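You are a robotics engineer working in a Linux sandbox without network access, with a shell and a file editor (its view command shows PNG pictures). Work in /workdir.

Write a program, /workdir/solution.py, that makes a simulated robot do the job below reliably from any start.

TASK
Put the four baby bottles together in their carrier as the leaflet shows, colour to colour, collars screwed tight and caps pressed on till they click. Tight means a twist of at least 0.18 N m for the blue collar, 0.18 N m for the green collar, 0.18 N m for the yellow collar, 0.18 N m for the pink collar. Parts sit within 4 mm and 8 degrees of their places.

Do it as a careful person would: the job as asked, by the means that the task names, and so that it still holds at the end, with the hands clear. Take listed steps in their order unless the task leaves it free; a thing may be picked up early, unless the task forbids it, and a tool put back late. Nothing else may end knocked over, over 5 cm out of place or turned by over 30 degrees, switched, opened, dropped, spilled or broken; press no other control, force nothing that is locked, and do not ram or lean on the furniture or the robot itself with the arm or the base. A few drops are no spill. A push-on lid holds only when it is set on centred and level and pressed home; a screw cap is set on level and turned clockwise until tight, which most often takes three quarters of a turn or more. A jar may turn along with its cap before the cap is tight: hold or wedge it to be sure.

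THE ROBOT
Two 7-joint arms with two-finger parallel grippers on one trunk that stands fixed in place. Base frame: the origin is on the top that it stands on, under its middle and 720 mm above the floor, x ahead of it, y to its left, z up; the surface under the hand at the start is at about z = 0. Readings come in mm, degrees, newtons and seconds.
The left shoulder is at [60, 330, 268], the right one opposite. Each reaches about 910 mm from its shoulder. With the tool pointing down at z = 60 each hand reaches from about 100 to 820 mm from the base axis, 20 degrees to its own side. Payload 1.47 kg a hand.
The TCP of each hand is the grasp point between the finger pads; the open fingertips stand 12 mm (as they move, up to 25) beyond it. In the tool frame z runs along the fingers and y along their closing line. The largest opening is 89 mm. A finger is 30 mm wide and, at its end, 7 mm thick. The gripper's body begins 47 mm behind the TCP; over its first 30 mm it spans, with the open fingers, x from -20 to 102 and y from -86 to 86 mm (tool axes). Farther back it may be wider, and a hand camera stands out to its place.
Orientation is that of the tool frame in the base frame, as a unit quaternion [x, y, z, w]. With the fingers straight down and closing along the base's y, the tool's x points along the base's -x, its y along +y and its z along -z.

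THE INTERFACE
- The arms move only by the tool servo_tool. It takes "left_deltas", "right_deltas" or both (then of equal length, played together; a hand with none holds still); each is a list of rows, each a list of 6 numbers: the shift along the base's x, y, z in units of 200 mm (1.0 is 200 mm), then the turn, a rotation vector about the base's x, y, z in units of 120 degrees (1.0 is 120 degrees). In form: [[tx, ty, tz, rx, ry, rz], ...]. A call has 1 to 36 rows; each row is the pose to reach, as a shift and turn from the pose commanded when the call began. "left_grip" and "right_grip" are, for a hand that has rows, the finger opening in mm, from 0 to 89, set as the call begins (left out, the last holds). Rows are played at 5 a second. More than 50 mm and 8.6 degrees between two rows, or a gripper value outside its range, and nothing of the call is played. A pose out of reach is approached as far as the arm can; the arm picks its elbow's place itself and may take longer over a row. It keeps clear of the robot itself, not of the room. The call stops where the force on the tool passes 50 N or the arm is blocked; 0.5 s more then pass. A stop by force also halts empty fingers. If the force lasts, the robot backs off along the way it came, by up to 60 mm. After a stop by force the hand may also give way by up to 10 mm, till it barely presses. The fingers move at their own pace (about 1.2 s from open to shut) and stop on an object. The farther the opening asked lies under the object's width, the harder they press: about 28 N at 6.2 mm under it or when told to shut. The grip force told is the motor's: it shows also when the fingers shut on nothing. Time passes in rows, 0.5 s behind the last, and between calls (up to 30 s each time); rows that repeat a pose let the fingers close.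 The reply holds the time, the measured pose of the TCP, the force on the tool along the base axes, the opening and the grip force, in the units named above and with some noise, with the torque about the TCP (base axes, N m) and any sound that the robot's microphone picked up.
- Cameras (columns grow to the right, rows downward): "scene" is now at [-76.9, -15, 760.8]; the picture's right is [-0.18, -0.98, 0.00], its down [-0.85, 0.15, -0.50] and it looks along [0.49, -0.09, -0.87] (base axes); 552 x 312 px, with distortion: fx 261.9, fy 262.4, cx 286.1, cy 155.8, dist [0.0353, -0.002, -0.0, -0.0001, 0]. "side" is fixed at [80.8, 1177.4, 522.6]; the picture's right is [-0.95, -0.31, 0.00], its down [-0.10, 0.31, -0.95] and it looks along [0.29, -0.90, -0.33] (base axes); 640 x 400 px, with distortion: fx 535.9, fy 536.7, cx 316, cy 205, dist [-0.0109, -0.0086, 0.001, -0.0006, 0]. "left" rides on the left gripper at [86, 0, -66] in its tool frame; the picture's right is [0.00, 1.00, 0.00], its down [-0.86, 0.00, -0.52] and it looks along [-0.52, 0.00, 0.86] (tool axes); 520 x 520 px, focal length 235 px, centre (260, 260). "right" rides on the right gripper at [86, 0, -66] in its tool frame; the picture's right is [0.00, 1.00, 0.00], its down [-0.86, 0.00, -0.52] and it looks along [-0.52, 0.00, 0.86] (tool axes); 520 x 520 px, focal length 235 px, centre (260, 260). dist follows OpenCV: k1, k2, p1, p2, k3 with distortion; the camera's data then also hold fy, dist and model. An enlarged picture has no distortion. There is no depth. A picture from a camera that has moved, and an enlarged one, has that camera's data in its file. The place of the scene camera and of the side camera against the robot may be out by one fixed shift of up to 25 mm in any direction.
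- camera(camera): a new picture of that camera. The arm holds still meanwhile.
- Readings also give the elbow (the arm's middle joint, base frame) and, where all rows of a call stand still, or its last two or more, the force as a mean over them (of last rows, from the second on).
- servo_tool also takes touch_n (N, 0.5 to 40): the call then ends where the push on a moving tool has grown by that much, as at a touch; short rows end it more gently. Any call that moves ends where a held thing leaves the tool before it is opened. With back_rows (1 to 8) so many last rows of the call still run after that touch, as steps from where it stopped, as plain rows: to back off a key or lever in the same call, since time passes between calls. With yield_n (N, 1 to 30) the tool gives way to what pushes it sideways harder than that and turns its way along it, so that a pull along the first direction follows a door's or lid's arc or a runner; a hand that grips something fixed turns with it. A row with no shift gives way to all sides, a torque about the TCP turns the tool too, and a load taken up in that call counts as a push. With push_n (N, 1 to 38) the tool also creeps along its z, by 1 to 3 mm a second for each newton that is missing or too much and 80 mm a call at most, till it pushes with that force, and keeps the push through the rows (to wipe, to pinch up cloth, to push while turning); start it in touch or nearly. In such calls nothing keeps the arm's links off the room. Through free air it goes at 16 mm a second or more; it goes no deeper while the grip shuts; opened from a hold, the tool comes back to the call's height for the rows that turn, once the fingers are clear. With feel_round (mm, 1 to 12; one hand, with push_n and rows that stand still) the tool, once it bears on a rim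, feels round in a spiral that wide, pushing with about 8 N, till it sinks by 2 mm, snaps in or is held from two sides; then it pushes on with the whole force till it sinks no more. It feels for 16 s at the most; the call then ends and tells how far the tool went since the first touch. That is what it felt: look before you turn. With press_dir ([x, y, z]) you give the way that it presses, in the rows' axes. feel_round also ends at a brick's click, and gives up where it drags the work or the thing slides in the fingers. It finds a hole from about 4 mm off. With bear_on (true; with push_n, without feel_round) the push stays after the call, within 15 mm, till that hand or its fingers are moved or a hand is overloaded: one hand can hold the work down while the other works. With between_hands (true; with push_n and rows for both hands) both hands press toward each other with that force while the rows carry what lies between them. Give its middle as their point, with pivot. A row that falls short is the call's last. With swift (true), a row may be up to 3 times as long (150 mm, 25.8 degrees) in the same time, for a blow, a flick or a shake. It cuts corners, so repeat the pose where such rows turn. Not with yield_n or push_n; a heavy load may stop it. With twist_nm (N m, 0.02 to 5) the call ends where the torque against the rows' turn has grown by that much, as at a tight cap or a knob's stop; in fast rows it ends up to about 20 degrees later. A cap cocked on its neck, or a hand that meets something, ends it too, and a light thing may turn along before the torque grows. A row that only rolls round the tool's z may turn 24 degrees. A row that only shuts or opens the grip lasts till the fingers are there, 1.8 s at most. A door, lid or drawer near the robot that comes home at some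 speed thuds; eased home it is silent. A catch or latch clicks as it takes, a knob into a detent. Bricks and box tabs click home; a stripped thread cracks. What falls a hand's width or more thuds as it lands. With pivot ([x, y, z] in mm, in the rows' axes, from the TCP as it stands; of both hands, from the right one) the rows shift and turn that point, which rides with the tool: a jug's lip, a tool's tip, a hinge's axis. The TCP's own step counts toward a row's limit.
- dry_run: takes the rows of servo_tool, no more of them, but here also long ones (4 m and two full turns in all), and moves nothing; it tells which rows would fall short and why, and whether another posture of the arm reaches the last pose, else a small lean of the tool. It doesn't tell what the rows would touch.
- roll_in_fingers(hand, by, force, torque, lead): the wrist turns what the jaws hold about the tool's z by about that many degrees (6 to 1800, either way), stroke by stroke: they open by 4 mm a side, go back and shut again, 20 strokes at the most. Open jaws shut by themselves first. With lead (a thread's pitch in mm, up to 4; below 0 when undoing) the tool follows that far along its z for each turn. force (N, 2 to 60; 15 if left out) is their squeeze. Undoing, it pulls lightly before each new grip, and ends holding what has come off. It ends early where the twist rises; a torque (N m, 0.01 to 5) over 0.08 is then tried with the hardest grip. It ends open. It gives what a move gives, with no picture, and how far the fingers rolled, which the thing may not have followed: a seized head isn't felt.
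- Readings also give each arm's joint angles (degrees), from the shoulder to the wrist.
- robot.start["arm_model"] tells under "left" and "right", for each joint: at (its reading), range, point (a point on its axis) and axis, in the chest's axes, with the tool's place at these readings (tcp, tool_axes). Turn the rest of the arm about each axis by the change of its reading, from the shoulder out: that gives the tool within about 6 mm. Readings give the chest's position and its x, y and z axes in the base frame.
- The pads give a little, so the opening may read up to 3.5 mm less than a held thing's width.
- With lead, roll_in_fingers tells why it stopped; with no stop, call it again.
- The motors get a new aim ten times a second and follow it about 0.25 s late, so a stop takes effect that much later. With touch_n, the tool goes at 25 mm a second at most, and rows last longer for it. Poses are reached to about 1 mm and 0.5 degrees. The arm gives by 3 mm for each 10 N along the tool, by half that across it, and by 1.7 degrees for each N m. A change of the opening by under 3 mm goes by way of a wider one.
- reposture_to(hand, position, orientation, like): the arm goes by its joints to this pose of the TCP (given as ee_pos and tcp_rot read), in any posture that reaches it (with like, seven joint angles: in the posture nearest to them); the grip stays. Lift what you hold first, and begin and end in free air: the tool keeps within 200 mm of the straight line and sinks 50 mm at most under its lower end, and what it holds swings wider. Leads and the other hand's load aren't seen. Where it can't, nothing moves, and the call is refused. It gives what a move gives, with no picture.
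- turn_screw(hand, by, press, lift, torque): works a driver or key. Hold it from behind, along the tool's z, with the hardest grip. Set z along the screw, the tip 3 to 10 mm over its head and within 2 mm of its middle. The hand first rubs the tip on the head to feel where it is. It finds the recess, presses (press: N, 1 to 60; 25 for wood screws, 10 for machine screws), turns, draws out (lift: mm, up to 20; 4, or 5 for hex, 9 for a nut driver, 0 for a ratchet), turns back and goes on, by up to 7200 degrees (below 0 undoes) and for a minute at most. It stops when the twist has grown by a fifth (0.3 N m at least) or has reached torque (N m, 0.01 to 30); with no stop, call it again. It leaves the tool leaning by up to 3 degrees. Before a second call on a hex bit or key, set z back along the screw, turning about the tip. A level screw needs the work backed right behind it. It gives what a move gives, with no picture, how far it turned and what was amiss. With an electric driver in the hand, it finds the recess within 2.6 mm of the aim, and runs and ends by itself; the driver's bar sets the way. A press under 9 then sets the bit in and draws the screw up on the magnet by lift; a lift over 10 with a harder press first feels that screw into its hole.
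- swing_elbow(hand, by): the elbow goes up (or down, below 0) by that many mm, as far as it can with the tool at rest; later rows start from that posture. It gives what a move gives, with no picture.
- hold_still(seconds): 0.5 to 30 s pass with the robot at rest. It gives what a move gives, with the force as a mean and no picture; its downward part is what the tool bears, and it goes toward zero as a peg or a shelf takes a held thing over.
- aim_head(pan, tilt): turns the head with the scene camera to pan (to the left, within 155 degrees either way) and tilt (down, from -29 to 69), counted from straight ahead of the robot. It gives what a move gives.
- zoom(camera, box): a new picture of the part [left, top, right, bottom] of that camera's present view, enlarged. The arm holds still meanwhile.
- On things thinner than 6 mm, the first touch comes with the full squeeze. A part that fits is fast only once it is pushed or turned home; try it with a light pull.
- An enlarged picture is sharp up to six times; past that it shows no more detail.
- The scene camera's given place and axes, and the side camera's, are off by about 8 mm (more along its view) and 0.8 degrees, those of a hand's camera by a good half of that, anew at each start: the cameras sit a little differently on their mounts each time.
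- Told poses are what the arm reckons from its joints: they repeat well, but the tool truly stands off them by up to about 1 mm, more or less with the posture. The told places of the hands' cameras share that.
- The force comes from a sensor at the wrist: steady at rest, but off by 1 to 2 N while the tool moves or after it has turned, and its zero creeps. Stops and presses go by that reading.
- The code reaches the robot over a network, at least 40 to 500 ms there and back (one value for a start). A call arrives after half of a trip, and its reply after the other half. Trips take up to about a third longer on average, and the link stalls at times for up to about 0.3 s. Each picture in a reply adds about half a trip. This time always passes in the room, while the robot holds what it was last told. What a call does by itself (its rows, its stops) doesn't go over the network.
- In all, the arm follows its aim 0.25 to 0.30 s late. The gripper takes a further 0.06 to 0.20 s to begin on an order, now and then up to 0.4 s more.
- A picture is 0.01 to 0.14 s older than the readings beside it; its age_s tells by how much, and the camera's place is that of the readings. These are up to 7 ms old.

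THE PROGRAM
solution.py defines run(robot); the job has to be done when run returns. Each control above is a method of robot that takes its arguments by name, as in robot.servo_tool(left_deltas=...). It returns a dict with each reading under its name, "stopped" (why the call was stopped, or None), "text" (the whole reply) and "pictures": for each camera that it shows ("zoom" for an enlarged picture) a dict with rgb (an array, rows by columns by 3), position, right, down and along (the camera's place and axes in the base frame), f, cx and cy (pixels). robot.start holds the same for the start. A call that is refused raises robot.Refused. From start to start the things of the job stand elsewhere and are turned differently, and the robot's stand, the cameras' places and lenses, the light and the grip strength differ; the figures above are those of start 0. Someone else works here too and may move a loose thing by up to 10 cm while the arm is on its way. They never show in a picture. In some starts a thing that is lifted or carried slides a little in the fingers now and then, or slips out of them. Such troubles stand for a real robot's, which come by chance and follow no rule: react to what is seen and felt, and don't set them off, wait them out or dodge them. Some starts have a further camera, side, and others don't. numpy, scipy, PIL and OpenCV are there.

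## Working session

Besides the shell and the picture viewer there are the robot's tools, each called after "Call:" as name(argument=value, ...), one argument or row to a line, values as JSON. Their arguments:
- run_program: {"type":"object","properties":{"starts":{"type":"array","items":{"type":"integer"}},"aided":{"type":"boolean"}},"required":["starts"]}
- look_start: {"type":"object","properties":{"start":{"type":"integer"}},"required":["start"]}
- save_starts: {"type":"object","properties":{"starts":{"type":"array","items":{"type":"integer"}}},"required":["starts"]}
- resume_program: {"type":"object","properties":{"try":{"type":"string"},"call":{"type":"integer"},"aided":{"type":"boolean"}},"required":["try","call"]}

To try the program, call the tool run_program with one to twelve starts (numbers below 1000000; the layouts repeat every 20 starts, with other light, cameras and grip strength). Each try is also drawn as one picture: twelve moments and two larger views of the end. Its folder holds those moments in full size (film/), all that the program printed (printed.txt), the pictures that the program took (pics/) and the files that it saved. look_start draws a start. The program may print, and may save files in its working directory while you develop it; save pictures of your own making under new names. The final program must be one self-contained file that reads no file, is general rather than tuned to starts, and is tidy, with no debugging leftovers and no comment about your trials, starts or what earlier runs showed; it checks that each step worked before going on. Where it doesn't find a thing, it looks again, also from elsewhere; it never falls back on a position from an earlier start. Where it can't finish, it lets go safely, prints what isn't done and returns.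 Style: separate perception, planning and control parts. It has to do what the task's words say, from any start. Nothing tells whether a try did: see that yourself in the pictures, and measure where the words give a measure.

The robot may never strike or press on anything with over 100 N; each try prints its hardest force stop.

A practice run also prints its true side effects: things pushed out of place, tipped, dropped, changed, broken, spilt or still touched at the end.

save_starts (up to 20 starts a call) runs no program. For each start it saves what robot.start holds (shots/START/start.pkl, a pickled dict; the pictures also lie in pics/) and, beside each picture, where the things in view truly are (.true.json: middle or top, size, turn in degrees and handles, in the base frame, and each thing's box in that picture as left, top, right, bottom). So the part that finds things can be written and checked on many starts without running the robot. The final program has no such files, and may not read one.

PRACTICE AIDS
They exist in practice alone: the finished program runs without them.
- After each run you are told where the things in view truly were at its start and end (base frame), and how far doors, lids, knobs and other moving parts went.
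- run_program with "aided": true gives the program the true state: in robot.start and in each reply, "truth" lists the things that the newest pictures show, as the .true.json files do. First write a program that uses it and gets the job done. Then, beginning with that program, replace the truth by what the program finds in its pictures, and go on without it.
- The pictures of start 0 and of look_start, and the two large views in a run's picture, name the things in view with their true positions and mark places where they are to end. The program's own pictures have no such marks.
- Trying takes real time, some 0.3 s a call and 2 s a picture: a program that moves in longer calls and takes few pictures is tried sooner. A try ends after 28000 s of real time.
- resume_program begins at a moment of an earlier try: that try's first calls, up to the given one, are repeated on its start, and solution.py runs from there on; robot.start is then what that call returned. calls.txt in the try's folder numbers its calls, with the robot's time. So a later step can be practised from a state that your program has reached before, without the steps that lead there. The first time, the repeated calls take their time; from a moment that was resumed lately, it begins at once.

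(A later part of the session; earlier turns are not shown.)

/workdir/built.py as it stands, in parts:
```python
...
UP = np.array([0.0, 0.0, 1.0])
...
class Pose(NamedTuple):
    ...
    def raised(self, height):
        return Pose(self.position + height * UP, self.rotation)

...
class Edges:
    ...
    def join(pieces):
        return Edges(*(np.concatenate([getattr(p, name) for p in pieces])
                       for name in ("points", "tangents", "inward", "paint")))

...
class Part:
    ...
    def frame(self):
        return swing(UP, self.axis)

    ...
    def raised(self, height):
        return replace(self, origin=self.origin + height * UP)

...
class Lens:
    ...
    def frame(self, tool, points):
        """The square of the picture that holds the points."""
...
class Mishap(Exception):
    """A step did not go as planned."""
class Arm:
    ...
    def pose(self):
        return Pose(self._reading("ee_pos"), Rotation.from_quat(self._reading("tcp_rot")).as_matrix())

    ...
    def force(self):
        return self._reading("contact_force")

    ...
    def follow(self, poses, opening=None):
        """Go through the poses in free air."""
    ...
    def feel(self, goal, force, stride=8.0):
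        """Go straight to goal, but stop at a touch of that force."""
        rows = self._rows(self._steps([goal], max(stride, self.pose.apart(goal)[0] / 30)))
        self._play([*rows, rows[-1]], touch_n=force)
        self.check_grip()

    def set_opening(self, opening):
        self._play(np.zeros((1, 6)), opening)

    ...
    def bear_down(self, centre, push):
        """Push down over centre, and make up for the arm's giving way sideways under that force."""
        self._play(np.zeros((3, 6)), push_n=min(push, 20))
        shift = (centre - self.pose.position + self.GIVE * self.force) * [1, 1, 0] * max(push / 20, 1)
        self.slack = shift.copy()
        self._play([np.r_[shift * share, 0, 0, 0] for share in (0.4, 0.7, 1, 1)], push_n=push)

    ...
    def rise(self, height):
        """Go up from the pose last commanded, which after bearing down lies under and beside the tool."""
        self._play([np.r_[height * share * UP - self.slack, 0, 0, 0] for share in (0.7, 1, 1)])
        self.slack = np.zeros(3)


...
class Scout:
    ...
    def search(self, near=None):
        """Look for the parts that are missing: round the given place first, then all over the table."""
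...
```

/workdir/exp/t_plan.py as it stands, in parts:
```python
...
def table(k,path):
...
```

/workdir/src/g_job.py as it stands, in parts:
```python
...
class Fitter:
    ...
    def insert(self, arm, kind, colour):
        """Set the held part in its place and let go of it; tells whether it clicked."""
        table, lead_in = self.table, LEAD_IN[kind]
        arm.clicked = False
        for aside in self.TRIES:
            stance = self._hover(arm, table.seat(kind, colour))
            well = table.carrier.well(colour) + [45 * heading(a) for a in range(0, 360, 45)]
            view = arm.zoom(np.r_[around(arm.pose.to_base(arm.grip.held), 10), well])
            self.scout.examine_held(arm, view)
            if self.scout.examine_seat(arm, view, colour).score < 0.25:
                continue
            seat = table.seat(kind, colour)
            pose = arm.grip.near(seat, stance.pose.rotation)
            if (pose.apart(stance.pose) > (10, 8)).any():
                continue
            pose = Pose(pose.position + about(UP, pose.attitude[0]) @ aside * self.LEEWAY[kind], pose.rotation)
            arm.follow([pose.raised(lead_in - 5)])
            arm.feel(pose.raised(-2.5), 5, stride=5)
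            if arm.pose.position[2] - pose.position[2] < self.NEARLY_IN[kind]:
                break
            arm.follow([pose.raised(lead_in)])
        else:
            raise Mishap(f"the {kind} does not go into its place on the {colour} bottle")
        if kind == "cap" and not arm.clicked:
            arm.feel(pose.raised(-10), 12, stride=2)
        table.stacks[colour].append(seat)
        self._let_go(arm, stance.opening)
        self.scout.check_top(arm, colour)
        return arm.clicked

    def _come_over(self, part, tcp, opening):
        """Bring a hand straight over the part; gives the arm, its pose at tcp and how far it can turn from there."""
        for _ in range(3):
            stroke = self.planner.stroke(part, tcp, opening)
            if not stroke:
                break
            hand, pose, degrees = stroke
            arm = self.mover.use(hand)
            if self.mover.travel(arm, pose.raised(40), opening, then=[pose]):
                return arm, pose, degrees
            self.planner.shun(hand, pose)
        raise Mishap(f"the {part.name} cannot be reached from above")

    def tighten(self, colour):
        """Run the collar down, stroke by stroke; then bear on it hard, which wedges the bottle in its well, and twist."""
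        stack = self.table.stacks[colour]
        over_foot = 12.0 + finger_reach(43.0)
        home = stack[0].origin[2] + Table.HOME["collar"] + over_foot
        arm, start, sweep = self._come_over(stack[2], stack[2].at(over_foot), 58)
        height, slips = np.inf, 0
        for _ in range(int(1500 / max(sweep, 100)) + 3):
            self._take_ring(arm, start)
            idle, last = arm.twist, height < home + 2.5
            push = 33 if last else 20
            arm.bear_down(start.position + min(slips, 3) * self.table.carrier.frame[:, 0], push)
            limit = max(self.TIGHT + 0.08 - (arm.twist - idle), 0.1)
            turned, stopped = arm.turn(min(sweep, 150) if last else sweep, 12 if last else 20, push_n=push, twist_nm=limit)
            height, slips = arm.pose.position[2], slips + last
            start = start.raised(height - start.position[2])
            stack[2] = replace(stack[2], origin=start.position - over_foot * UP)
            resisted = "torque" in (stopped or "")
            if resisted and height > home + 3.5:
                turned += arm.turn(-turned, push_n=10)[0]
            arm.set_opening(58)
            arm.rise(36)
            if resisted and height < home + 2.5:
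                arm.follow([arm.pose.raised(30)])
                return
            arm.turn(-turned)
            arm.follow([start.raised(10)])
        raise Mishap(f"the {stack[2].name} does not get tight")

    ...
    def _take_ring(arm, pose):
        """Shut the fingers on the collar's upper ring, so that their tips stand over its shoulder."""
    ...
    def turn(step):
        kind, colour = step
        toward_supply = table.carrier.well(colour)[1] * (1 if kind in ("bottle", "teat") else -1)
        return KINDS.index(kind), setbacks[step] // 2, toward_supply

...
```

```bash
cd /workdir && cat src/a_models.py
```

```text
"""Assemble four baby bottles in their carrier: bottles, teats, collars, caps.

Sections: models of the things, perception, planning, control, the job.
Lengths are in mm, angles in degrees, places in the robot's base frame.
"""
from collections import Counter
from contextlib import suppress
from dataclasses import dataclass, field, replace
from functools import cache, cached_property
from itertools import chain as in_turn, groupby, islice, product
from typing import NamedTuple

import cv2
import numpy as np
from scipy import ndimage
from scipy.linalg import block_diag
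from scipy.spatial.transform import Rotation

# ======================================================================================
# Models of the things
# ======================================================================================

UP = np.array([0.0, 0.0, 1.0])
HANDS = ("left", "right")
KINDS = ("bottle", "teat", "collar", "cap")
COLOURS = ("blue", "green", "yellow", "pink")
PAINTS = COLOURS + ("amber",)
GLASS, HOLE, UNPAINTED = len(PAINTS), len(PAINTS) + 1, -1


def unit(v):
    v = np.asarray(v, float)
    return v / np.maximum(np.linalg.norm(v, axis=-1, keepdims=True), 1e-9)


def angle_between(a, b):
    return float(np.degrees(np.arccos(np.clip(unit(a) @ unit(b), -1, 1))))


def about(axis, degrees):
    """Rotation matrix for a turn about an axis."""
    return Rotation.from_rotvec(unit(axis) * np.radians(degrees)).as_matrix()


def swing(a, b):
    """The smallest rotation that takes direction a to direction b."""
    axis = np.cross(a, b)
    if np.linalg.norm(axis) < 1e-6:
        axis = np.cross(a, np.eye(3)[np.argmin(np.abs(a))])
    return about(axis, angle_between(a, b))


def heading(degrees):
    return np.array([np.cos(np.radians(degrees)), np.sin(np.radians(degrees)), 0.0])


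def bearing(direction):
    return float(np.degrees(np.arctan2(direction[1], direction[0])))


def box_distance(points, low, high):
    """Signed distance from points to an axis-aligned box."""
    out = np.maximum(np.asarray(low) - points, points - np.asarray(high))
    return np.linalg.norm(np.maximum(out, 0), axis=-1) + np.minimum(out.max(-1), 0)


class Pose(NamedTuple):
    """Where the tool is and how it is turned."""
    position: np.ndarray
    rotation: np.ndarray

    DOWN = np.diag([-1.0, 1.0, -1.0])

    @staticmethod
    def facing(position, yaw, roll=0.0, pitch=0.0):
        """The tool pointing down, then leant, then turned about the vertical."""
        lean = Rotation.from_rotvec([roll, pitch, 0], degrees=True).as_matrix()
        return Pose(np.array(position, float), about(UP, yaw) @ lean @ Pose.DOWN)

    @property
    def attitude(self):
        """The yaw, roll and pitch that facing takes."""
        upright = self.rotation @ self.DOWN
        turn = swing(upright[:, 2], UP) @ upright
        roll, pitch, _ = Rotation.from_matrix(turn.T @ upright).as_rotvec(degrees=True)
        return np.array([bearing(turn[:, 0]), roll, pitch])

    def raised(self, height):
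        return Pose(self.position + height * UP, self.rotation)

    def backed(self, distance):
        return Pose(self.position - distance * self.rotation[:, 2], self.rotation)

    def apart(self, other):
        """The distance and the angle to another pose."""
        turn = Rotation.from_matrix(other.rotation @ self.rotation.T).magnitude()
        return np.array([np.linalg.norm(other.position - self.position), np.degrees(turn)])

    def toward(self, other, share):
        turn = Rotation.from_matrix(other.rotation @ self.rotation.T) ** share
        return Pose(self.position + share * (other.position - self.position), turn.as_matrix() @ self.rotation)

    def to_tool(self, body):
        return body.moved(self.rotation.T, -self.position @ self.rotation)

    def to_base(self, body):
        return body.moved(self.rotation, self.position)


@dataclass
class Edges:
    """Points on the edges that a camera should see of a body.

    inward leads from each point onto the painted side, where paint names one."""
    points: np.ndarray
    tangents: np.ndarray
    inward: np.ndarray
    paint: np.ndarray

    def __getitem__(self, keep):
        return Edges(self.points[keep], self.tangents[keep], self.inward[keep], self.paint[keep])

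    def moved(self, frame, origin):
        return Edges(self.points @ frame.T + origin, self.tangents @ frame.T, self.inward @ frame.T, self.paint)

    @staticmethod
    def join(pieces):
        return Edges(*(np.concatenate([getattr(p, name) for p in pieces])
                       for name in ("points", "tangents", "inward", "paint")))

    @staticmethod
    def line(start, end, spacing, inward=UP, paint=UNPAINTED):
        run = np.subtract(end, start)
        count = max(2, int(np.linalg.norm(run) / spacing))
        return Edges(start + np.outer((np.arange(count) + 0.5) / count, run), np.tile(unit(run), (count, 1)),
                     np.tile(inward, (count, 1)), np.full(count, paint))

    @staticmethod
    def polygon(corners, spacing, paint):
        return Edges.join([Edges.line(a, b, spacing, unit(corners.mean(0) - (a + b) / 2), paint)
                           for a, b in zip(corners, np.roll(corners, -1, 0))])

    @staticmethod
    def circle(radius, height, spacing):
        count = max(8, int(2 * np.pi * radius / spacing))
        turn = (np.arange(count) + 0.5) * 2 * np.pi / count
        out = np.stack([np.cos(turn), np.sin(turn), np.zeros(count)], 1)
        return Edges(radius * out + height * UP, np.cross(UP, out), -out, np.full(count, UNPAINTED))


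class Shape:
    """A body of revolution, given by (radius, height) pairs from its foot to its top."""

    def __init__(self, profile, painted=None, top_bore=0.0, foot_bore=0.0, bare=UNPAINTED):
        self.profile = np.array([(foot_bore, 0.0), *profile, (top_bore, profile[-1][1])], float)
        self.radius, self.height = self.profile.max(0)
        self.painted = painted or (0.0, self.height)
        self.steps = np.diff(self.profile, axis=0)
        self.normals = unit(self.steps[:, ::-1] * [1, -1])
        middles = self.profile[:-1, 1] + self.steps[:, 1] / 2
        self.coloured = (middles >= self.painted[0]) & (middles <= self.painted[1])
        self.heights = self.profile[1:-1, 1] + 1e-4 * np.arange(len(profile))
        self.bare = bare
        self.sight_steps = np.geomspace(1.5, self.height + self.radius, 16)

    def radius_at(self, z):
        return np.interp(z, self.heights, self.profile[1:-1, 0])

    def contains(self, points, span=None, skin=0.5):
        low, high = span or (0.0, self.height)
        z = points[..., 2]
        inside = np.hypot(points[..., 0], points[..., 1]) < self.radius_at(z) - skin
        return inside & (z > low + skin) & (z < high - skin)

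    def distance(self, points):
        """Signed distance from points, in the shape's frame, to its solid."""
        flat = np.stack([np.hypot(points[:, 0], points[:, 1]), points[:, 2]], -1)
        starts = self.profile[:-1].copy()
        steps = self.steps.copy()
        starts[0, 0], steps[0, 0], steps[-1, 0] = 0.0, self.profile[1, 0], -self.profile[-2, 0]
        offset = flat[:, None] - starts
        along = np.clip((offset * steps).sum(-1) / (steps * steps).sum(-1), 0, 1)
        gap = np.linalg.norm(offset - along[..., None] * steps, axis=-1).min(1)
        return np.where(self.contains(points, skin=0.0), -gap, gap)

    def surface(self, around=12, spacing=10.0):
        """Points spread over the outside."""
        z = np.union1d(self.heights, np.arange(0, self.height, spacing))
        ring = np.array([heading(a) for a in np.arange(around) * 360 / around])
        return (self.radius_at(z)[:, None, None] * ring + z[:, None, None] * UP).reshape(-1, 3)

    def edges(self, eye, paint, spacing):
        """Outlines and creases as seen from eye, in the shape's frame."""
        edges = Edges.join([self._circles(eye, paint, spacing), self._flanks(eye, paint, spacing)])
        sight = unit(eye - edges.points)[:, None] * self.sight_steps[:, None]
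        hidden = self.contains(edges.points[:, None] + sight).any(1)
        backed = self.contains(edges.points[:, None] - sight, self.painted).any(1)
        if self.coloured.all():
            hole = np.abs(np.hypot(*edges.points[:, :2].T)[:, None] - self.profile[[0, -1], 0]).min(1) < 0.01
            edges.paint = np.select([hole, backed], [HOLE, UNPAINTED], edges.paint)
        else:
            rim = np.abs(edges.points[:, 2, None] - self.painted).min(1) < 0.01
            end_on = abs(unit(eye - self.height / 2 * UP)[2]) > 0.97
            edges.paint = np.where((backed & ~rim) | (end_on & (edges.paint == paint)), UNPAINTED, edges.paint)
        return edges[~hidden]

    @cache
    def _rings(self, spacing):
        """Points round every corner of the profile, with the faces below and above each."""
        rings = [(j, Edges.circle(r, z, spacing)) for j, (r, z) in enumerate(self.profile) if r > 0]
        corner = np.concatenate([np.full(len(ring.points), j) for j, ring in rings])
        return Edges.join([ring for _, ring in rings]), np.clip([corner - 1, corner], 0, len(self.steps) - 1)

    def _circles(self, eye, paint, spacing):
        rings, faces = self._rings(spacing)
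        out, sight = -rings.inward, unit(eye - rings.points)
        normals = self.normals[faces]
        lit = normals[..., 0] * (out * sight).sum(1) + normals[..., 1] * sight[:, 2] > 0.03
        (ar, az), (br, bz) = normals.transpose(0, 2, 1)
        coloured = self.coloured[faces]
        free = faces[0] == faces[1]
        sharp = free | (ar * br + az * bz < 0.88) | (coloured[0] != coloured[1])
        outline = (lit[0] != lit[1]) & (ar * bz - az * br > 0)
        shown = lit & ~(free & [faces[0] == 0, faces[0] != 0])
        tinted = shown & coloured
        from_below = np.where(tinted.any(0), tinted[0], shown[0])
        step = unit(np.where(from_below[:, None], -self.steps[faces[0]], self.steps[faces[1]]))
        paints = np.select([tinted[0] != tinted[1], outline], [paint, self.bare], UNPAINTED)
        return Edges(rings.points, rings.tangents, step[:, :1] * out + step[:, 1:] * UP,
                     paints)[(lit.all(0) & sharp) | outline]

    @cache
    def _meridian(self, spacing):
        """Points along the profile and the face that each lies on."""
        counts = np.round(np.linalg.norm(self.steps, axis=1) / spacing).astype(int)
        faces = np.repeat(np.arange(len(counts)), counts)
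        along = np.concatenate([(np.arange(n) + 0.5) / max(n, 1) for n in counts])
        return self.profile[faces] + along[:, None] * self.steps[faces], faces

    def _flanks(self, eye, paint, spacing):
        places, faces = self._meridian(spacing)
        graze = ((places - [0, eye[2]]) * self.normals[faces]).sum(1)
        span = self.normals[faces, 0] * np.hypot(eye[0], eye[1])
        keep = np.tile(np.nonzero(np.abs(graze) < span)[0], 2)
        places, faces = places[keep], faces[keep]
        turn = np.arctan2(eye[1], eye[0]) + np.repeat([-1, 1], len(keep) // 2) * np.arccos(graze[keep] / span[keep])
        out = np.stack([np.cos(turn), np.sin(turn), 0 * turn], 1)
        points, tangents, inward = (flat[:, :1] * out + flat[:, 1:] * UP
                                    for flat in (places, unit(self.steps[faces]), -self.normals[faces]))
        return Edges(points, tangents, inward, np.where(self.coloured[faces], paint, self.bare))


#SHAPES


@dataclass(eq=False)
class Part:
    """A bottle, teat, collar or cap: where the middle of its foot is and where its axis points."""
    kind: str
    colour: str
    origin: np.ndarray
    axis: np.ndarray = field(default_factory=UP.copy)

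    @property
    def name(self):
        return "teat" if self.kind == "teat" else f"{self.colour} {self.kind}"

    @property
    def shape(self):
        return SHAPES[self.kind]

    @cached_property
    def frame(self):
        return swing(UP, self.axis)

    @property
    def middle(self):
        return self.at(self.shape.height / 2)

    @property
    def size(self):
        return np.hypot(self.shape.radius, self.shape.height / 2)

    @property
    def tilt(self):
        return angle_between(self.axis, UP)

    @property
    def lowest(self):
        r, z = self.shape.profile.T
        return self.origin[2] + (z * self.axis[2] - r * np.hypot(*self.axis[:2])).min()

    def at(self, height):
        return self.origin + height * self.axis

    def moved(self, rotation, shift):
        return replace(self, origin=rotation @ self.origin + shift, axis=rotation @ self.axis)

    def upright(self):
        return replace(self, origin=self.middle - self.shape.height / 2 * UP, axis=UP)

    def pointing(self, axis):
        """The part with another axis, and its paint in the same place."""
        height = np.mean(self.shape.painted)
        return replace(self, origin=self.at(height) - height * axis, axis=axis)

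    def raised(self, height):
        return replace(self, origin=self.origin + height * UP)

    def above_table(self):
        return self.raised(max(-self.lowest, 0.0))

    def sits_at(self, seat):
        """Whether the part is where that one is, as nearly as a picture can tell."""
        offset = self.middle - seat.middle
        return np.hypot(*offset[:2]) < 3.5 and abs(offset[2]) < 3.5 and self.tilt < 6

    def surface(self):
        return self.shape.surface() @ self.frame.T + self.origin

    def contains(self, points):
        return self.shape.contains((points - self.origin) @ self.frame)

    def distance(self, points):
        return self.shape.distance((points - self.origin) @ self.frame)

    def edges(self, eye, spacing):
        frame = self.frame
        return self.shape.edges((eye - self.origin) @ frame, PAINTS.index(self.colour), spacing).moved(frame, self.origin)


@dataclass(eq=False)
class Carrier:
    """The plate with its row of wells; its x runs along the row, its y toward the labels."""
    origin: np.ndarray
    frame: np.ndarray
    colours: tuple

    FLOOR = 8.0
    PITCH = 80.0
    PLATE = np.array([[-165.0, -42.0, 0.0], [165.0, 48.0, 8.0]])
    LABEL = np.array([[-21.8, 34.1, 8.1], [21.8, 34.1, 8.1], [21.8, 44.8, 8.1], [-21.8, 44.8, 8.1]])
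    BORE = (26.4, 20.0)
    size = 175.0

    @property
    def middle(self):
        return self.origin + self.FLOOR * UP

    def _slot(self, colour):
        return np.array([(self.colours.index(colour) - 1.5) * self.PITCH, 0.0, self.FLOOR])

    def well(self, colour):
        """The middle of that well's floor."""
        return self.origin + self.frame @ self._slot(colour)

    def moved(self, rotation, shift):
        return replace(self, origin=rotation @ self.origin + shift, frame=rotation @ self.frame)

    def _from_nearest_well(self, points):
        local = (points - self.origin) @ self.frame - self.FLOOR * UP
        local[..., 0] -= (np.clip(np.round(local[..., 0] / self.PITCH + 1.5), 0, 3) - 1.5) * self.PITCH
        return local

    def contains(self, points):
        return WELL.contains(self._from_nearest_well(points))

    def distance(self, points):
        plate = box_distance((points - self.origin) @ self.frame, *self.PLATE)
        return np.minimum(plate, WELL.distance(self._from_nearest_well(points)))

    def edges(self, eye, spacing):
        local = (eye - self.origin) @ self.frame
        pieces = []
        for colour in self.colours:
            slot, paint = self._slot(colour), PAINTS.index(colour)
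            ring = WELL.edges(local - slot, paint, spacing)
            pieces.append(ring[ring.paint != UNPAINTED].moved(np.eye(3), slot))
            pieces.append(Edges.polygon(self.LABEL + [slot[0], 0, 0], spacing, paint))
        edges = Edges.join(pieces).moved(self.frame, self.origin)
        bores = [Edges.circle(*self.BORE, spacing).moved(self.frame, self.well(colour)) for colour in self.colours]
        return Edges.join([edges[~blocked(edges.points, eye, [self])], *bores])


@dataclass(eq=False)
class Leaflet:
    """The leaflet on its stand, with the wall and the window behind it.

    origin is the middle of its foot; x leads to the wall."""
    origin: np.ndarray
    frame: np.ndarray

    HALF_WIDTH = 210.0
    size = np.inf
    SLOPE = np.array([np.sin(np.radians(28)), 0.0, np.cos(np.radians(28))])
    BOXES = (((190, -2e3, -1e3), (2e3, 2e3, 2e3)), ((160, -2e3, 0), (2e3, -230, 2e3)), ((112, -2e3, 0), (2e3, -230, 40)))

    @property
    def middle(self):
        return self.origin

    def moved(self, rotation, shift):
        return replace(self, origin=rotation @ self.origin + shift, frame=rotation @ self.frame)

    def distance(self, points):
        local = (points - self.origin) @ self.frame
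        block = box_distance(local, (0, -self.HALF_WIDTH, -50), (400, self.HALF_WIDTH, 280))
        board = np.maximum(block, local @ np.cross(self.SLOPE, [0, 1, 0]))
        return np.min([board] + [box_distance(local, *box) for box in self.BOXES], axis=0)

    def edges(self, eye, spacing):
        corners = np.outer([-1, 1], [0, self.HALF_WIDTH, 0])
        lines = [Edges.line(*corners, 2 * spacing)] + [Edges.line(c, c + 250 * self.SLOPE, 2 * spacing) for c in corners]
        return Edges.join(lines).moved(self.frame, self.origin)


@dataclass
class Trunk:
    """What one hand must avoid of the robot: the head's post, both arms' columns, the other arm's shoulder."""
    hand: str

    COLUMNS = np.array([[60.0, 330.0], [60.0, -330.0]])
    middle, size = np.zeros(3), np.inf

    @staticmethod
    def post_distance(points):
        return np.minimum(box_distance(points, (-110, -45, -50), (65, 45, 135)),
                          box_distance(points, (-140, -22, -50), (25, 22, 900)))

    def distance(self, points):
        columns = np.linalg.norm(points[:, None, :2] - self.COLUMNS, axis=2)
        shoulder = np.maximum(columns[:, 1 - HANDS.index(self.hand)] - 135, 170 - points[:, 2])
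        return np.min([self.post_distance(points), columns.min(1) - 62, shoulder], axis=0)


@dataclass
class Table:
    """What is known to be on the table."""
    carrier: Carrier = None
    leaflet: Leaflet = None
    ground: "Ground" = None
    loose: list = field(default_factory=list)
    stacks: dict = field(default_factory=lambda: {colour: [] for colour in COLOURS})
    done: set = field(default_factory=set)

    SEATS = {"bottle": 0.0, "teat": 103.0, "collar": 104.0, "cap": 111.5}
    HOME = {"bottle": 0.0, "teat": 103.0, "collar": 97.5, "cap": 110.0}

    @staticmethod
    def sort(kind, colour):
        """The kind and the paint of the part that a bottle of that colour takes."""
        return kind, "amber" if kind == "teat" else colour

    def parts(self):
        return self.loose + [part for stack in self.stacks.values() for part in stack]

    def things(self, *but):
        return [thing for thing in [self.carrier] + self.parts() if thing and thing not in but]

    def fixtures(self, hand):
        return [Trunk(hand)] + ([self.leaflet] if self.leaflet else [])

    def missing(self):
        """The sorts of the parts whose places are not known."""
        sorts = [self.sort(kind, colour) for kind in KINDS for colour in COLOURS]
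        for part in self.parts():
            sorts.remove((part.kind, part.colour))
        return sorts

    def seat(self, kind, colour):
        """The part as it stands when it has just been set in its place."""
        stack = self.stacks[colour]
        foot = stack[0].origin if stack else self.carrier.well(colour)
        return Part(*self.sort(kind, colour), foot + self.SEATS[kind] * UP)

    def settle(self, kind, colour):
        """Note that the part is right home."""
        stack = self.stacks[colour]
        stack[-1] = replace(stack[-1], origin=stack[0].origin + self.HOME[kind] * UP)
        self.done.add((kind, colour))

    def unseat(self, colour):
        """Note that the top part of that stack is no longer there."""
        self.done.discard((self.stacks[colour].pop().kind, colour))

    def move_carrier(self, carrier):
        """Take over a new place of the carrier, with all that stands in it."""
        rotation = carrier.frame @ self.carrier.frame.T
        shift = carrier.origin - rotation @ self.carrier.origin
        self.stacks = {colour: [part.moved(rotation, shift) for part in stack] for colour, stack in self.stacks.items()}
        self.carrier = carrier


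def blocked(points, eye, bodies):
    """Which of the points the bodies hide from eye."""
    hidden = np.zeros(len(points), bool)
    sight, reach = unit(eye - points), np.linalg.norm(eye - points, axis=1)
    for body in bodies:
        nearest = ((body.middle - points) * sight).sum(1)
        passing = np.linalg.norm(points + nearest[:, None] * sight - body.middle, axis=1)
        ask = (passing < body.size) & (nearest > -body.size) & ~hidden
        if ask.any():
            start = np.maximum(nearest[ask] - body.size, 2.0)
            along = np.minimum(start[:, None] + np.linspace(0, min(2 * body.size, 130), 28), reach[ask, None])
            hidden[ask] = body.contains(points[ask, None] + along[..., None] * sight[ask, None]).any(1)
    return hidden


def finger_reach(opening):
    """How far the fingertips stand beyond the TCP: they swing forward as they close."""
    return 12 + np.sqrt(55 ** 2 - (35.465 - (88.9 - opening) / 2) ** 2) - 42.04


def gripper_boxes(opening):
    """The hand as boxes (low corner, high corner) in the tool frame."""
    pad, tip = opening / 2, finger_reach(opening)
    elbow = 66 + 0.23 * opening
    finger = [((-15, pad, tip - 10), (15, pad + 7, tip)),
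              ((-15, pad, tip - 38), (15, pad + 13.5, tip - 10)),
              ((-17, pad + 2, tip - 56), (17, pad + 21, tip - 38)),
              ((-19, 15, tip - 66), (19, (pad + 21 + elbow) / 2, tip - 52)),
              ((-19, 15, tip - 96), (19, elbow, tip - 66))]
    mirrored = [((lo[0], -hi[1], lo[2]), (hi[0], -lo[1], hi[2])) for lo, hi in finger]
    body = [((-22, -50, -75), (22, 50, -47)), ((-37, -50, -150), (37, 50, -75)),
            ((-56, -30, -122), (-37, 30, -83)), ((37, -24, -135), (108, 24, -62))]
    return np.array(finger + mirrored + body, float)
```

```bash
cd /workdir && ./lg 020_start27 278 305 190; cat lg pv
```

```text
#278 [523] r 1 {right_grip: 0.0} [ 287.2 -207. 33.8] [-161. 0. 0.] F [-0.2, -0.1, 0.2] Mz 0.0 w 49.2
#279 [524] r 3 {} [ 287.5 -207.3 58.8] [-161. 0. 0.] F [-0.3, 0.0, 0.0] Mz 0.0 w 49.2
#281 [530] r 21 {} [376.6 133. 194.9] [-120. -0. 0.] F [0.6, 0.1, 0.2] Mz 0.0 w 48.8
#282 [530] close snug 0.41 score 0.66/87 blue collar [376.1 132.3 177.8] t0.2 ERR [-0.9 0.3 -1.2] tilt 0 moved [-0.4 -0.8 -1.4]
#282 [530] examine_held -> True origin [-0.9 0.1 26.6] lean 0.2 roll -0.5
#282 [530] examine_seat -> 0.52 carrier [365.3 15.5 -0. ] 85.4 blue bottle [376. 134.7 63. ] t0.0 ERR [-1. 0.7 0. ] tilt 0
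#282 [530] TOP teat 0.78 27
#283 [533] r 2 {} [377.1 135.5 191.6] [-120. -0. 0.] F [0.3, -0.2, -0.8] Mz 0.0 w 48.8
#284 [536] r 13 {touch_n: 5} [377.3 135.6 144.7] [-120. -0. 0.] F [-0.5, 0.1, -0.6] Mz -0.01 w 48.8 stopped in row 13: touch
#285 [538] r 4 {} [376.4 135.9 197.3] [-120. -0. 0.] F [0.5, 0.5, -0.5] Mz 0.0 w 48.8
#287 [540] r 2 {} [376.3 134.9 196.8] [-120. -1. 0.] F [0.1, 0.1, -0.1] Mz 0.0 w 48.8
#288 [540] close snug 0.41 score 0.66/89 blue collar [375.5 134.1 179.5] t0.8 ERR [-1.5 0.1 -1.5] tilt 1 moved [-0.2 -0.2 -0.2]
#288 [540] examine_held -> True origin [-1.4 0.1 26.8] lean 1.0 roll -0.5
#288 [540] examine_seat -> 0.54 carrier [365.3 15.5 0. ] 85.4 blue bottle [375. 135.9 63. ] t0.0 ERR [ -1. 1.9 -59. ] tilt 1
#288 [540] TOP teat 0.0 26
#289 [542] r 2 {} [375.7 137.1 191.8] [-120. -1. 1.] F [0.3, 0.5, 0.0] Mz -0.01 w 48.8
#290 [546] r 13 {touch_n: 5} [375.9 136.6 138. ] [-120. -0. 1.] F [-0.4, -1.5, 2.6] Mz 0.0 w 48.5
#291 [547] r 1 {right_grip: 63.0} [376.1 136.5 136. ] [-120. -0. 1.] F [-0.3, -0.2, 0.1] Mz 0.0 w 62.8
#292 [549] r 3 {} [375.2 135.3 201.1] [-120. -0. 1.] F [0.3, 0.1, -0.1] Mz 0.0 w 62.8
#293 [549] close snug 0.41 score 0.76/108 blue collar [375.7 136.2 122.1] t1.1 ERR [-0.3 0.2 0.1] tilt 0 moved [0.7 0.3 0.6]
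#293 [549] tighten (blue,)
#295 [555] r 18 {right_grip: 58.0} [375.1 136.5 187.9] [11. -0. 0.] F [4.5, 0.7, -0.5] Mz -0.04 w 57.5
#296 [558] r 6 {touch_n: 5} [375. 135.2 147.8] [11. -0. 0.] F [-0.4, -0.2, 0.0] Mz 0.0 w 57.5
#297 [560] r 1 {right_grip: 0.0} [375. 135.4 148.3] [11. -0. 0.] F [-0.3, 0.2, 0.4] Mz 0.0 w 43.2
#298 [562] r 3 {push_n: 20} [376.8 137.2 148.1] [11. 0. -0.] F [-3.1, -4.5, 18.8] Mz 0.01 w 43.2
#299 [563] r 4 {push_n: 20} [375.2 136.1 147.7] [11. 0. -1.] F [-1.1, -1.9, 18.8] Mz -0.01 w 43.2
#300 [567] r 15 {push_n: 20, twist_nm: 0.27} [374.4 135.5 144.5] [101. -1. -0.] F [-6.6, -3.7, 19.3] Mz 0.05 w 43.2
#301 [570] r 1 {right_grip: 58.0} [374.7 135.2 144.7] [101. -1. -0.] F [-4.6, -0.7, 0.3] Mz 0.03 w 57.5
#302 [571] r 3 {} [374.8 135.5 167.8] [101. -1. 0.] F [-4.5, -0.6, 0.6] Mz 0.03 w 57.5
#303 [575] r 15 {} [375. 135.6 167.7] [11. -0. -1.] F [-0.5, 0.0, -0.3] Mz 0.0 w 57.5
#304 [576] r 2 {} [374.9 136. 154.1] [11. -0. 0.] F [-0.7, -0.3, 0.5] Mz 0.02 w 57.5
#305 [578] r 3 {touch_n: 5} [375. 135.4 145.5] [11. -0. -0.] F [0.3, -0.1, -0.2] Mz -0.01 w 57.5
#!/usr/bin/env python
# lg RUN FROM TO [width]: a slice of a try's log
import sys,re
run,lo,hi=sys.argv[1],int(sys.argv[2]),int(sys.argv[3]); w=int(sys.argv[4]) if len(sys.argv)>4 else 190; n=0;c=0
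for l in open(f'/workdir/runs/{run}/log.txt'):
    m=re.match(r'#(\d+) ',l); n=int(m[1]) if m else n
    if lo<=n<=hi and not re.match(r'#\d+ \[\d+\]   (zoom|camera)',l) and c<110:
        l=re.sub(r' q \[[^]]*\]','',l.rstrip()); l=re.sub(r'\s+',' ',l).replace("'",""); print(l[:w]); c+=1
#!/usr/bin/env python
# pv RUN call...: the pictures taken at (or first after) those calls -> view/a.png
import sys,re,glob,os
sys.path.insert(0,'/workdir'); import tools, numpy as np, cv2
from PIL import Image
ims=[];lab=[];run=None
for a in sys.argv[1:]:
    if '_start' in a:
        run=f'/workdir/runs/{a}'
        P=[(int(m[1]),int(m[2])) for l in open(run+'/log.txt') if (m:=re.match(r'#(\d+) \[\d+\]   (?:zoom|camera) (\d+)',l))]
        have=sorted((int(os.path.basename(f).split('_')[0]),f) for f in glob.glob(run+'/pics/*.png')); have=[h for h in have if h[0]>0]; continue
    n,k=next(p for p in P if p[0]>=int(a)); ims.append(np.array(Image.open(have[k-1][1]).convert('RGB'))); lab.append(f'{run[-2:]} #{n}')
tools.montage(ims,min(4,len(ims)) if len(ims)!=6 else 3,'/workdir/view/a.png',0.6,lab)
```

```bash
cd /workdir && ./lg 020_start35 324 345 190; cat exp/e10.py
```

```text
#325 [683] r 25 {} [363.3 20.7 195.9] [-135. -0. -0.] F [0.0, -0.2, -0.4] Mz 0.0 w 49.2
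#326 [683] close snug 0.42 score 0.70/89 green collar [362.5 20.3 179. ] t0.7 ERR [-0.5 0.3 -0. ] tilt 1 moved [-0.7 -0.4 -1.2]
#326 [683] examine_held -> True origin [-0.7 -0.2 26.4] lean -0.6 roll 0.1
#326 [683] examine_seat -> 0.56 carrier [358.5 -19.6 0. ] 82.8 green bottle [364.2 20.7 63.1] t0.0 ERR [0.2 0.7 0.1] tilt 0
#326 [683] TOP teat 0.74 26
#327 [685] r 2 {} [365.2 21.3 190.7] [-135. 0. -0.] F [-0.4, -0.1, -0.5] Mz 0.0 w 49.2
#328 [688] r 12 {touch_n: 5} [365.7 21.8 143.8] [-135. 0. -0.] F [0.2, -0.1, -0.3] Mz 0.0 w 48.9 stopped in row 12: touch
#329 [689] r 4 {} [365. 21.3 196.7] [-135. 0. -0.] F [0.2, -0.3, -0.4] Mz -0.01 w 48.9
#331 [690] r 2 {} [365.3 21.2 196.5] [-135. 0. -1.] F [0.6, 0.1, -0.6] Mz -0.01 w 48.9
#332 [690] close snug 0.41 score 0.63/87 green collar [364.3 20.5 179.5] t1.8 ERR [-0.7 -0.5 -0.5] tilt 1 moved [-0.2 -0.1 -0.1]
#332 [690] examine_held -> True origin [-1.1 -0.2 26.5] lean 0.9 roll 0.1
#332 [690] examine_seat -> 0.60 carrier [358.4 -19.7 0. ] 82.9 green bottle [363.6 20.9 63.1] t0.0 ERR [ -0.4 0.9 -58.9] tilt 1
#332 [690] TOP teat 0.0 26
#333 [692] r 2 {} [363.8 21.4 191.9] [-135. 0. 1.] F [1.1, 0.0, -0.7] Mz 0.0 w 48.9
#334 [695] r 13 {touch_n: 5} [364.6 21.2 138.3] [-135. 0. 1.] F [-0.1, -0.1, 0.5] Mz 0.0 w 48.9 stopped in row 13: touch
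#335 [696] r 1 {right_grip: 63.0} [364.6 21.1 138.2] [-135. 0. 1.] F [-0.1, -0.1, 0.0] Mz 0.0 w 63.3
#336 [698] r 3 {} [363. 20.9 202.3] [-135. 0. 1.] F [-0.4, -0.3, -0.2] Mz 0.0 w 63.3
#337 [698] close snug 0.41 score 0.74/106 green collar [364.5 21.1 121.9] t0.5 ERR [ 0.5 1.1 -0.1] tilt 0 moved [0.9 0.3 0.3]
#337 [698] tighten (green,)
#339 [703] r 19 {right_grip: 58.0} [364.1 20.7 188.2] [4. 0. 0.] F [0.7, -0.1, 0.2] Mz -0.03 w 57.9
#340 [706] r 6 {touch_n: 5} [363.4 20.5 148.3] [ 4. -0. -0.] F [-0.2, 0.0, 0.4] Mz 0.0 w 57.9
#341 [708] r 1 {right_grip: 0.0} [363.5 20.5 148.5] [ 4. -0. -0.] F [-0.2, 0.2, 0.1] Mz 0.0 w 42.9
#342 [709] r 3 {push_n: 20} [364.8 22.4 148.5] [ 4. -0. -1.] F [-3.8, -5.4, 21.0] Mz -0.02 w 42.9
#343 [710] r 4 {push_n: 20} [363.7 20.6 148.2] [ 4. 0. -1.] F [-2.4, -1.5, 18.6] Mz 0.0 w 42.9
#344 [714] r 15 {push_n: 20, twist_nm: 0.26} [363.2 20.4 145.2] [94. -1. -0.] F [-2.9, -2.0, 19.2] Mz 0.04 w 42.9
#345 [716] r 1 {right_grip: 58.0} [363.2 20.2 145.4] [94. -1. 0.] F [-0.4, 0.2, -0.1] Mz 0.02 w 57.9
_MAXCLOCK = 1500
_es = Scout.examine_seat
def _es2(s, arm, view, colour):
    r = _es(s, arm, view, colour); stack = s.table.stacks[colour]
    if stack:
        e = weigh([view], stack[-1], s.table.things(stack[-1]) + [arm.pose.to_base(arm.grip.held)], 1.5); _L("TOP", stack[-1].kind, round(e.outline, 2), e.points)
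    return r
Scout.examine_seat = _es2
def _lift(table, fitter):
    mover, towel = fitter.mover, table.ground.towel
    for k in range(4):
        near = min(table.loose, key=lambda p: towel.gap(p.surface()).min())
        transfer = fitter.planner.next_transfer(near, table.seat(near.kind, near.colour))
        arm = mover.use(transfer.hand)
        try:
            if fitter.pick(arm, transfer): break
        except Mishap: fitter.recover()
    left = mover.arms["left"]; start = arm.pose
    mover.travel(left, Pose.facing([start.position[0] - 130, -90, 240], -80, 0, -35), 88)
    _save(fitter)
    def see(tag):
        r = arm.robot.hold_still(seconds=3); _L("SEE", tag, r["right_contact_force"])
        left.zoom(np.array([arm.pose.position + d for d in ([0, 0, 40], [120, 0, -200], [-120, 0, -200])]))
    spot = start.position + 0.5 * (towel.middle - start.position) * [1, 1, 0]
    see("low")
    for h in (120, 200, 280, 380):
        arm.follow([Pose(spot * [1, 1, 0] + h * UP, start.rotation)]); see(h)
    arm.follow([Pose(spot * [1, 1, 0] + 260 * UP, start.rotation)]); top = arm.pose
    for axis, a in ((0, 50), (0, -50), (1, 50), (1, -40)):
        goal = Pose(top.position, about(top.rotation[:, axis], a) @ top.rotation)
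        if arm.can_follow([goal]): arm.follow([goal]); see((axis, a)); arm.follow([top])
    for amp in (40, 90):
        arm._play([np.r_[0, 0, amp * (k % 3 > 0), 0, 0, 0] for k in range(1, 13)], swift=True); see(("shake", amp))
_assemble = assemble
def assemble(table, fitter):
    special = min(np.linalg.norm(table.carrier.origin[:2] - c) for c in ((259, 41), (361, 13))) < 7 and any(map(table.ground.towel.touches, table.loose))
    (_lift if special else _assemble)(table, fitter)
```

```bash
cd /workdir && python - <<'PY'
import glob,re
for f in sorted(glob.glob('runs/0[12]*_start*/log.txt')):
    out=[];cur=None
    for l in open(f):
        if ' tighten ' in l: cur=[]; out.append(cur)
        if 'twist_nm' in l and cur is not None:
            m=re.search(r"r?l? (\d+) \{.*?'push_n': (\d+).*?\}\s+\[\s*([-\d.]+)\s+([-\d.]+)\s+([-\d.]+)\s*\].*Mz ([-\d.]+)",l)
            s=re.search(r"stopped in row (\d+): (\w+ \w+)",l)
            cur.append(f"{m[5]}/{m[2]}"+(f"*{s[1]}({m[6]})" if s and 'torque' in s[2] else ('!' if s else '')))
    if out and f>'runs/015': print(f[5:16],' | '.join(' '.join(c) for c in out)[:520])
PY
```

```text
015_start0/ 145.6/20 142.1/20 142.2/35*3(0.04) | 145./20 141.5/35 142.2/35*3(0.0) | 144.9/20 141.3/35 141.7/35*3(0.01) | 144.4/20 141.4/35 141.9/35*3(0.01)
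015_start1/ 144.1/20 141.7/35 141.8/35*3(-0.02) | 145.2/20 142.6/20 142./35*3(0.0) | 145.3/20 141.6/35 142.1/35*3(0.01) | 145.4/20 142.7/20 142./35*3(-0.02)
015_start3/ 145.4/20 142.6/35 142.5/35*3(-0.02) | 145.6/20 142.7/20 142.4/35*3(0.01) | 145.7/20 142.8/20 142.7/35*3(0.03) | 145.5/20 142.6/20 142.5/35*3(-0.01)
015_start5/ 144.5/20 142.1/35! 142.9/35! 142.2/35*3(0.0) | 144.8/20 141.7/35 141.7/35*3(-0.01) | 144.7/20 141.6/35 141.7/35*3(-0.01) | 145.2/20 142.1/35! 142.5/35*3(0.01)
015_start9/ 144.8/20 142.2/35 142.2/35*3(0.02) | 145.6/20 142.9/20 142.5/35*3(0.0) | 144.9/20 141.6/35 142.3/35*3(0.01) | 145.7/20 143.5/20 142.1/35*6(0.02)
016_start11 144.7/20 141.4/20 142.1/33*3(0.0) | 144.7/20 141.7/20 141.9/33*4(0.01) | 144.6/20 141.8/20 141.6/33*3(-0.02) | 144.6/20 142.1/20 141.7/33*4(0.01)
016_start16 145.2/20 141.8/20 142./33*4(-0.01) | 145.6/20 143./20 142.1/33*5(0.0) | 144.7/20 141.7/20 142.2/33*3(-0.01) | 145./20 142.2/20 142./33*5(0.0)
016_start17 144.8/20 142.4/20 142.4/33*4(-0.01) | 144.9/20 142.6/20 142.4/33*5(0.0) | 144.9/20 142.4/20 142.5/33*4(0.01) | 144.8/20 142./20 142./33*3(0.02)
016_start2/ 145.5/20 142.3/20 142./33*4(0.01) | 145./20 142.8/20 142.3/33*4(0.0) | 144.4/20 142.5/20 142.1/33*4(0.01)
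016_start4/ 144.8/20 142.3/20 142.3/33*3(0.0) | 145.6/20 143./20 142.7/33*4(0.0) | 144.7/20 141.8/20 142.5/33*4(-0.01) | 145.5/20 143./20 142.9/33*4(0.01)
016_start6/ 144.9/20 143./20 142.6/33*3(0.02) | 145.2/20 142.3/20 142.9/33*4(-0.01) | 145.2/20 142.8/20 142.6/33*3(0.01) | 146./20 143.3/20 143.1/33*3(0.01)
016_start8/ 144.7/20 141.5/20 143./33*4(-0.03) | 144.8/20 142.6/20 142./33! 141.6/33 141.8/33*3(-0.04) | 145.5/20 143.4/20 141.8/33*6(-0.08) | 145.7/20 142.9/20 142.3/33*5(-0.04)
020_start26 145.5/20 142.9/20 142.4/33*4(0.0) | 145.8/20 143.1/20 142.6/33*12(-0.01) | 145.3/20 142.8/20 142.9/33*3(0.01) | 145.6/20 143.7/20 142.2/20 142.3/33*3(0.02)
020_start27 144.5/20 142.3/20 142.8/33*3(0.0) | 144.7/20 142.8/20 142.4/33*4(0.01) | 145.5/20 142.6/20 142.9/33*4(0.02) | 144.9/20 142.3/20 142.3/33*4(0.0)
020_start35 145.5/20 143.4/20 143.5/33*3(0.01) | 145.2/20 142.2/20 142.8/33*3(0.01) | 145.1/20 143.2/20 142.7/33*5(0.01) | 144.8/20 142.9/20 143.4/33*3(0.02) 143.3/20 143.4/33*3(0.01) 142.9/20 143.4/33*2(0.0) 143.4/20*10(0.02) | 142.8/20 142.6/33*3(0.0)
020_start38 144.7/20 141.7/20 142.8/33*4(0.0) | 144.9/20 141.8/20 141.7/33*3(0.0) | 144.8/20 142.1/20 142./33*4(0.0) | 145./20 142.8/20 142.2/33*12(0.01)
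```

```bash
cd /workdir && python - <<'PY'
import re
p='src/g_job.py'; t=open(p).read()
old=t[t.index("        height, slips = np.inf, 0\n"):t.index("    @staticmethod\n    def _take_ring")]
new='''        height, slips, stops = np.inf, 0, 0
        for _ in range(int(900 / max(sweep, 60)) + 6):
            self._take_ring(arm, start)
            idle, last = arm.twist, height < home + 3 or stops > 0
            push = 33 if last else 20
            arm.bear_down(start.position + min(slips, 3) * self.table.carrier.frame[:, 0], push)
            limit = max(self.TIGHT + 0.08 - (arm.twist - idle), 0.1)
            turned, stopped = arm.turn(min(sweep, 150) if last else sweep, 12 if last else 20, push_n=push, twist_nm=limit)
            height, slips = arm.pose.position[2], slips + last
            start = start.raised(height - start.position[2])
            stack[2] = replace(stack[2], origin=start.position - over_foot * UP)
            stops = stops + 1 if "torque" in (stopped or "") else 0
            if stops and height > home + 4.5:
                turned, stops = turned + arm.turn(-turned, push_n=10)[0], 0
            arm.set_opening(58)
            arm.rise(36)
            if stops and height < home + 2.5 + stops:
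                arm.follow([arm.pose.raised(30)])
                return
            arm.turn(-turned)
            arm.follow([start.raised(10)])
        raise Mishap(f"the {stack[2].name} does not get tight")

'''
t=t.replace(old,new)
old=t[t.index("            arm.feel(pose.raised(-2.5), 5, stride=5)\n"):t.index("            arm.follow([pose.raised(lead_in)])\n")]
new='''            if any(self._lower(arm, pose) < self.NEARLY_IN[kind] for _ in range(2)):
                break
'''
t=t.replace(old,new)
t=t.replace('''    def _come_over(self, part''','''    @staticmethod
    def _lower(arm, pose):
        """Go down to the pose, or to a light touch; gives the height that is left."""
        arm.feel(pose.raised(-2.5), 5 if arm.force[2] < 3 else 3, stride=5)
        return arm.pose.position[2] - pose.position[2]

    def _come_over(self, part''')
open(p,'w').write(t)
PY
ls runs | tail -32 | tr '\n' ' '; echo; for r in runs/020_start24 runs/020_start33; do ls $r | grep state; grep -n "SEE\|next_transfer\|trace_towel\|survey" $r/log.txt | cut -c1-200; done
```

```text
016_start2 016_start4 016_start6 016_start8 017_start14 017_start22 017_start23 017_start24 017_start30 017_start31 017_start32 017_start33 017_start39 018_start22 018_start24 018_start30 018_start33 018_start39 019_start22 019_start24 019_start30 019_start32 019_start33 019_start39 020_start24 020_start26 020_start27 020_start30 020_start32 020_start33 020_start35 020_start38 
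state_137.pkl
98:#127 [134] trace_towel -> 4 views, middle [ 434.4 -560.9    0. ] cells 1346 touching []
100:#127 [134] survey -> carrier [259.4  41.1  -0. ] 88.0 leaflet [457.4  56.5   0. ] missing [] [('left', array([ 3.3,  5.5, -5.4]), array([0.1, 0.2, 0.1])), ('right', array([ 2.8, -0.6, -1.5]), arra
103:#127 [134] next_transfer -> right yellow cap [ 440.1 -428.6   23.8] t1.8 ERR [-0.9  0.4 -0.2] tilt 2 lean 0 cost 0.1 open 63 goal [ 360. -468.   23.] t0
118:#138 [167] SEE low [0.0, 0.1, -0.3]
122:#141 [172] SEE 120 [0.2, 0.1, -0.2]
126:#144 [178] SEE 200 [0.1, 0.0, -0.2]
130:#147 [183] SEE 280 [0.1, -0.1, -0.3]
134:#150 [188] SEE 380 [0.1, -0.1, -0.4]
139:#155 [196] SEE (0, 50) [-0.2, 0.1, -0.2]
state_141.pkl
102:#130 [184] trace_towel -> 4 views, middle [ 542.3 -564.5    0. ] cells 1408 touching []
104:#130 [184] survey -> carrier [362.   12.2  -0. ] 89.3 leaflet [552.5  63.5   0. ] missing [] [('left', array([ 0.6, -2.7,  6.4]), array([-0.2, -0.1, -0.1])), ('right', array([ 2.8,  2. , -0.4]), a
106:#130 [184] next_transfer -> right green collar [ 535.7 -447.    12. ] t3.0 ERR [ 0.7 -0.  -1. ] tilt 8 lean 0 cost 0.4 open 63 goal [ 456.  -468.     9.5] t0
122:#142 [229] SEE low [0.1, 0.0, -0.1]
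126:#145 [236] SEE 120 [0.1, -0.1, -0.1]
130:#148 [242] SEE 200 [-0.2, -0.2, -0.2]
134:#151 [248] SEE 280 [-0.2, 0.0, -0.5]
138:#154 [255] SEE 380 [0.1, 0.1, -0.5]
143:#159 [264] SEE (0, 50) [-0.1, -0.1, -0.1]
148:#164 [276] SEE (0, -50) [0.3, 0.3, -0.4]
153:#169 [285] SEE (1, 50) [0.1, -0.3, 0.0]
158:#174 [295] SEE (1, -40) [0.0, 0.3, -0.5]
163:#178 [305] SEE ('shake', 40) [0.2, 0.0, -0.1]
167:#181 [313] SEE ('shake', 90) [0.1, 0.1, -0.2]
```

```bash
cd /workdir && ./pv 020_start24 129 138 141 144 020_start33 132 142 145 148 && sed -n 103,124p runs/020_start33/log.txt | cut -c1-220
```

```text
#130 [184] _find -> 24 views, gone [] [0.86, 0.82, 0.58, 0.88, 0.73, 0.57, 0.75, 0.86, 0.54, 0.82, 0.81, 0.58, 0.6, 0.6, 0.44, 0.48]
#130 [184] survey -> carrier [362.   12.2  -0. ] 89.3 leaflet [552.5  63.5   0. ] missing [] [('left', array([ 0.6, -2.7,  6.4]), array([-0.2, -0.1, -0.1])), ('right', array([ 2.8,  2. , -0.4]), array([ 0.3, -0.1, -0.3])
      teat [486.3 323.5  25.6] t6.4 ERR [ 4.3  3.5 -4.4] tilt 0
#130 [184] next_transfer -> right green collar [ 535.7 -447.    12. ] t3.0 ERR [ 0.7 -0.  -1. ] tilt 8 lean 0 cost 0.4 open 63 goal [ 456.  -468.     9.5] t0
#132 [207]    r 36 {'right_grip': 63.0}  [ 532.3 -442.8  200. ] [-51.  -0.  -3.] F [0.0, -0.3, 0.4] Mz -0.03 w 62.7 q [ -24    3   12  119   -3   56 -140] 
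#133 [208]    r 4 {}  [ 533.6 -444.2   92.8] [-51.  -0.  -3.] F [0.3, -0.3, 0.6] Mz -0.03 w 62.7 q [ -28   14   16  125   -8   40 -136] 
#134 [208]   zoom 49
#135 [208]   camera 50
#135 [208] close snug 0.41 score 0.84/69 green collar [ 535.3 -446.7   13.2] t8.9 ERR [0.3 0.3 0.2] tilt 8 moved [-0.4  0.3  1.2]
#135 [208] close snug 0.41 score 0.84/69 green collar [ 535.3 -446.7   13.2] t8.9 ERR [0.3 0.3 0.2] tilt 8 moved [-0.  0.  0.]
#135 [208] close snug 0.41 score 0.84/69 green collar [ 535.3 -446.7   13.2] t8.9 ERR [0.3 0.3 0.2] tilt 8 moved [-1.4  1.4  3.7]
#135 [208] close snug 0.42 score 0.84/69 green collar [ 535.2 -446.7   13.1] t8.6 ERR [0.2 0.3 0.1] tilt 8 moved [ 3.9 -1.3 -0.8]
#135 [208] close snug 0.41 score 0.84/69 green collar [ 535.3 -446.7   13.2] t8.8 ERR [0.3 0.3 0.2] tilt 8 moved [ 2.6 -1.9  1.3]
#136 [213]    r 2 {}  [ 528.5 -438.6   83.4] [-51.  -0.  -9.] F [-0.1, -0.2, 0.3] Mz -0.01 w 62.7 q [ -26   12   14  131  -17   32 -128] 
#137 [216]    r 8 {'touch_n': 5}  [ 533.9 -444.4   28.3] [-51.  -0.  -9.] F [0.0, 0.0, 0.0] Mz 0.0 w 62.7 q [ -24   20   10  130  -23   24 -123] 
#138 [218]    r 1 {'right_grip': 0.0}  [ 533.8 -444.4   28.4] [-51.  -0.  -9.] F [-0.1, -0.1, 0.2] Mz 0.01 w 49.9 q [ -24   20   10  130  -23   24 -123] 
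#139 [220]    r 3 {}  [ 533.6 -444.    53.8] [-51.  -0.  -9.] F [0.2, 0.1, -0.4] Mz 0.0 w 49.9 q [ -25   17   12  130  -20   28 -125] 
#141 [226]    l 22 {'left_grip': 88.0}  [404.  -90.5 239.8] [-80.  -0. -35.] F [0.1, -0.3, -0.3] Mz -0.02 w 88.9 q [-16  -4  62 128  46  32 112] 
#142 [229]    r 0 {'seconds': 3} hold_still [ 533.6 -444.1   53.7] [-51.  -0.  -9.] F [0.1, 0.0, -0.1] Mz -0.01 w 49.9 q [ -25   17   12  130  -20   28 -125] 
#142 [229] SEE low [0.1, 0.0, -0.1]
#143 [229]   zoom 51
#144 [232]    r 5 {}  [ 538.1 -504.7  120.4] [-51.  -0.  -9.] F [0.2, 0.2, -0.3] Mz -0.01 w 49.9 q [ -31   11   13  124  -12   38 -138] 
```

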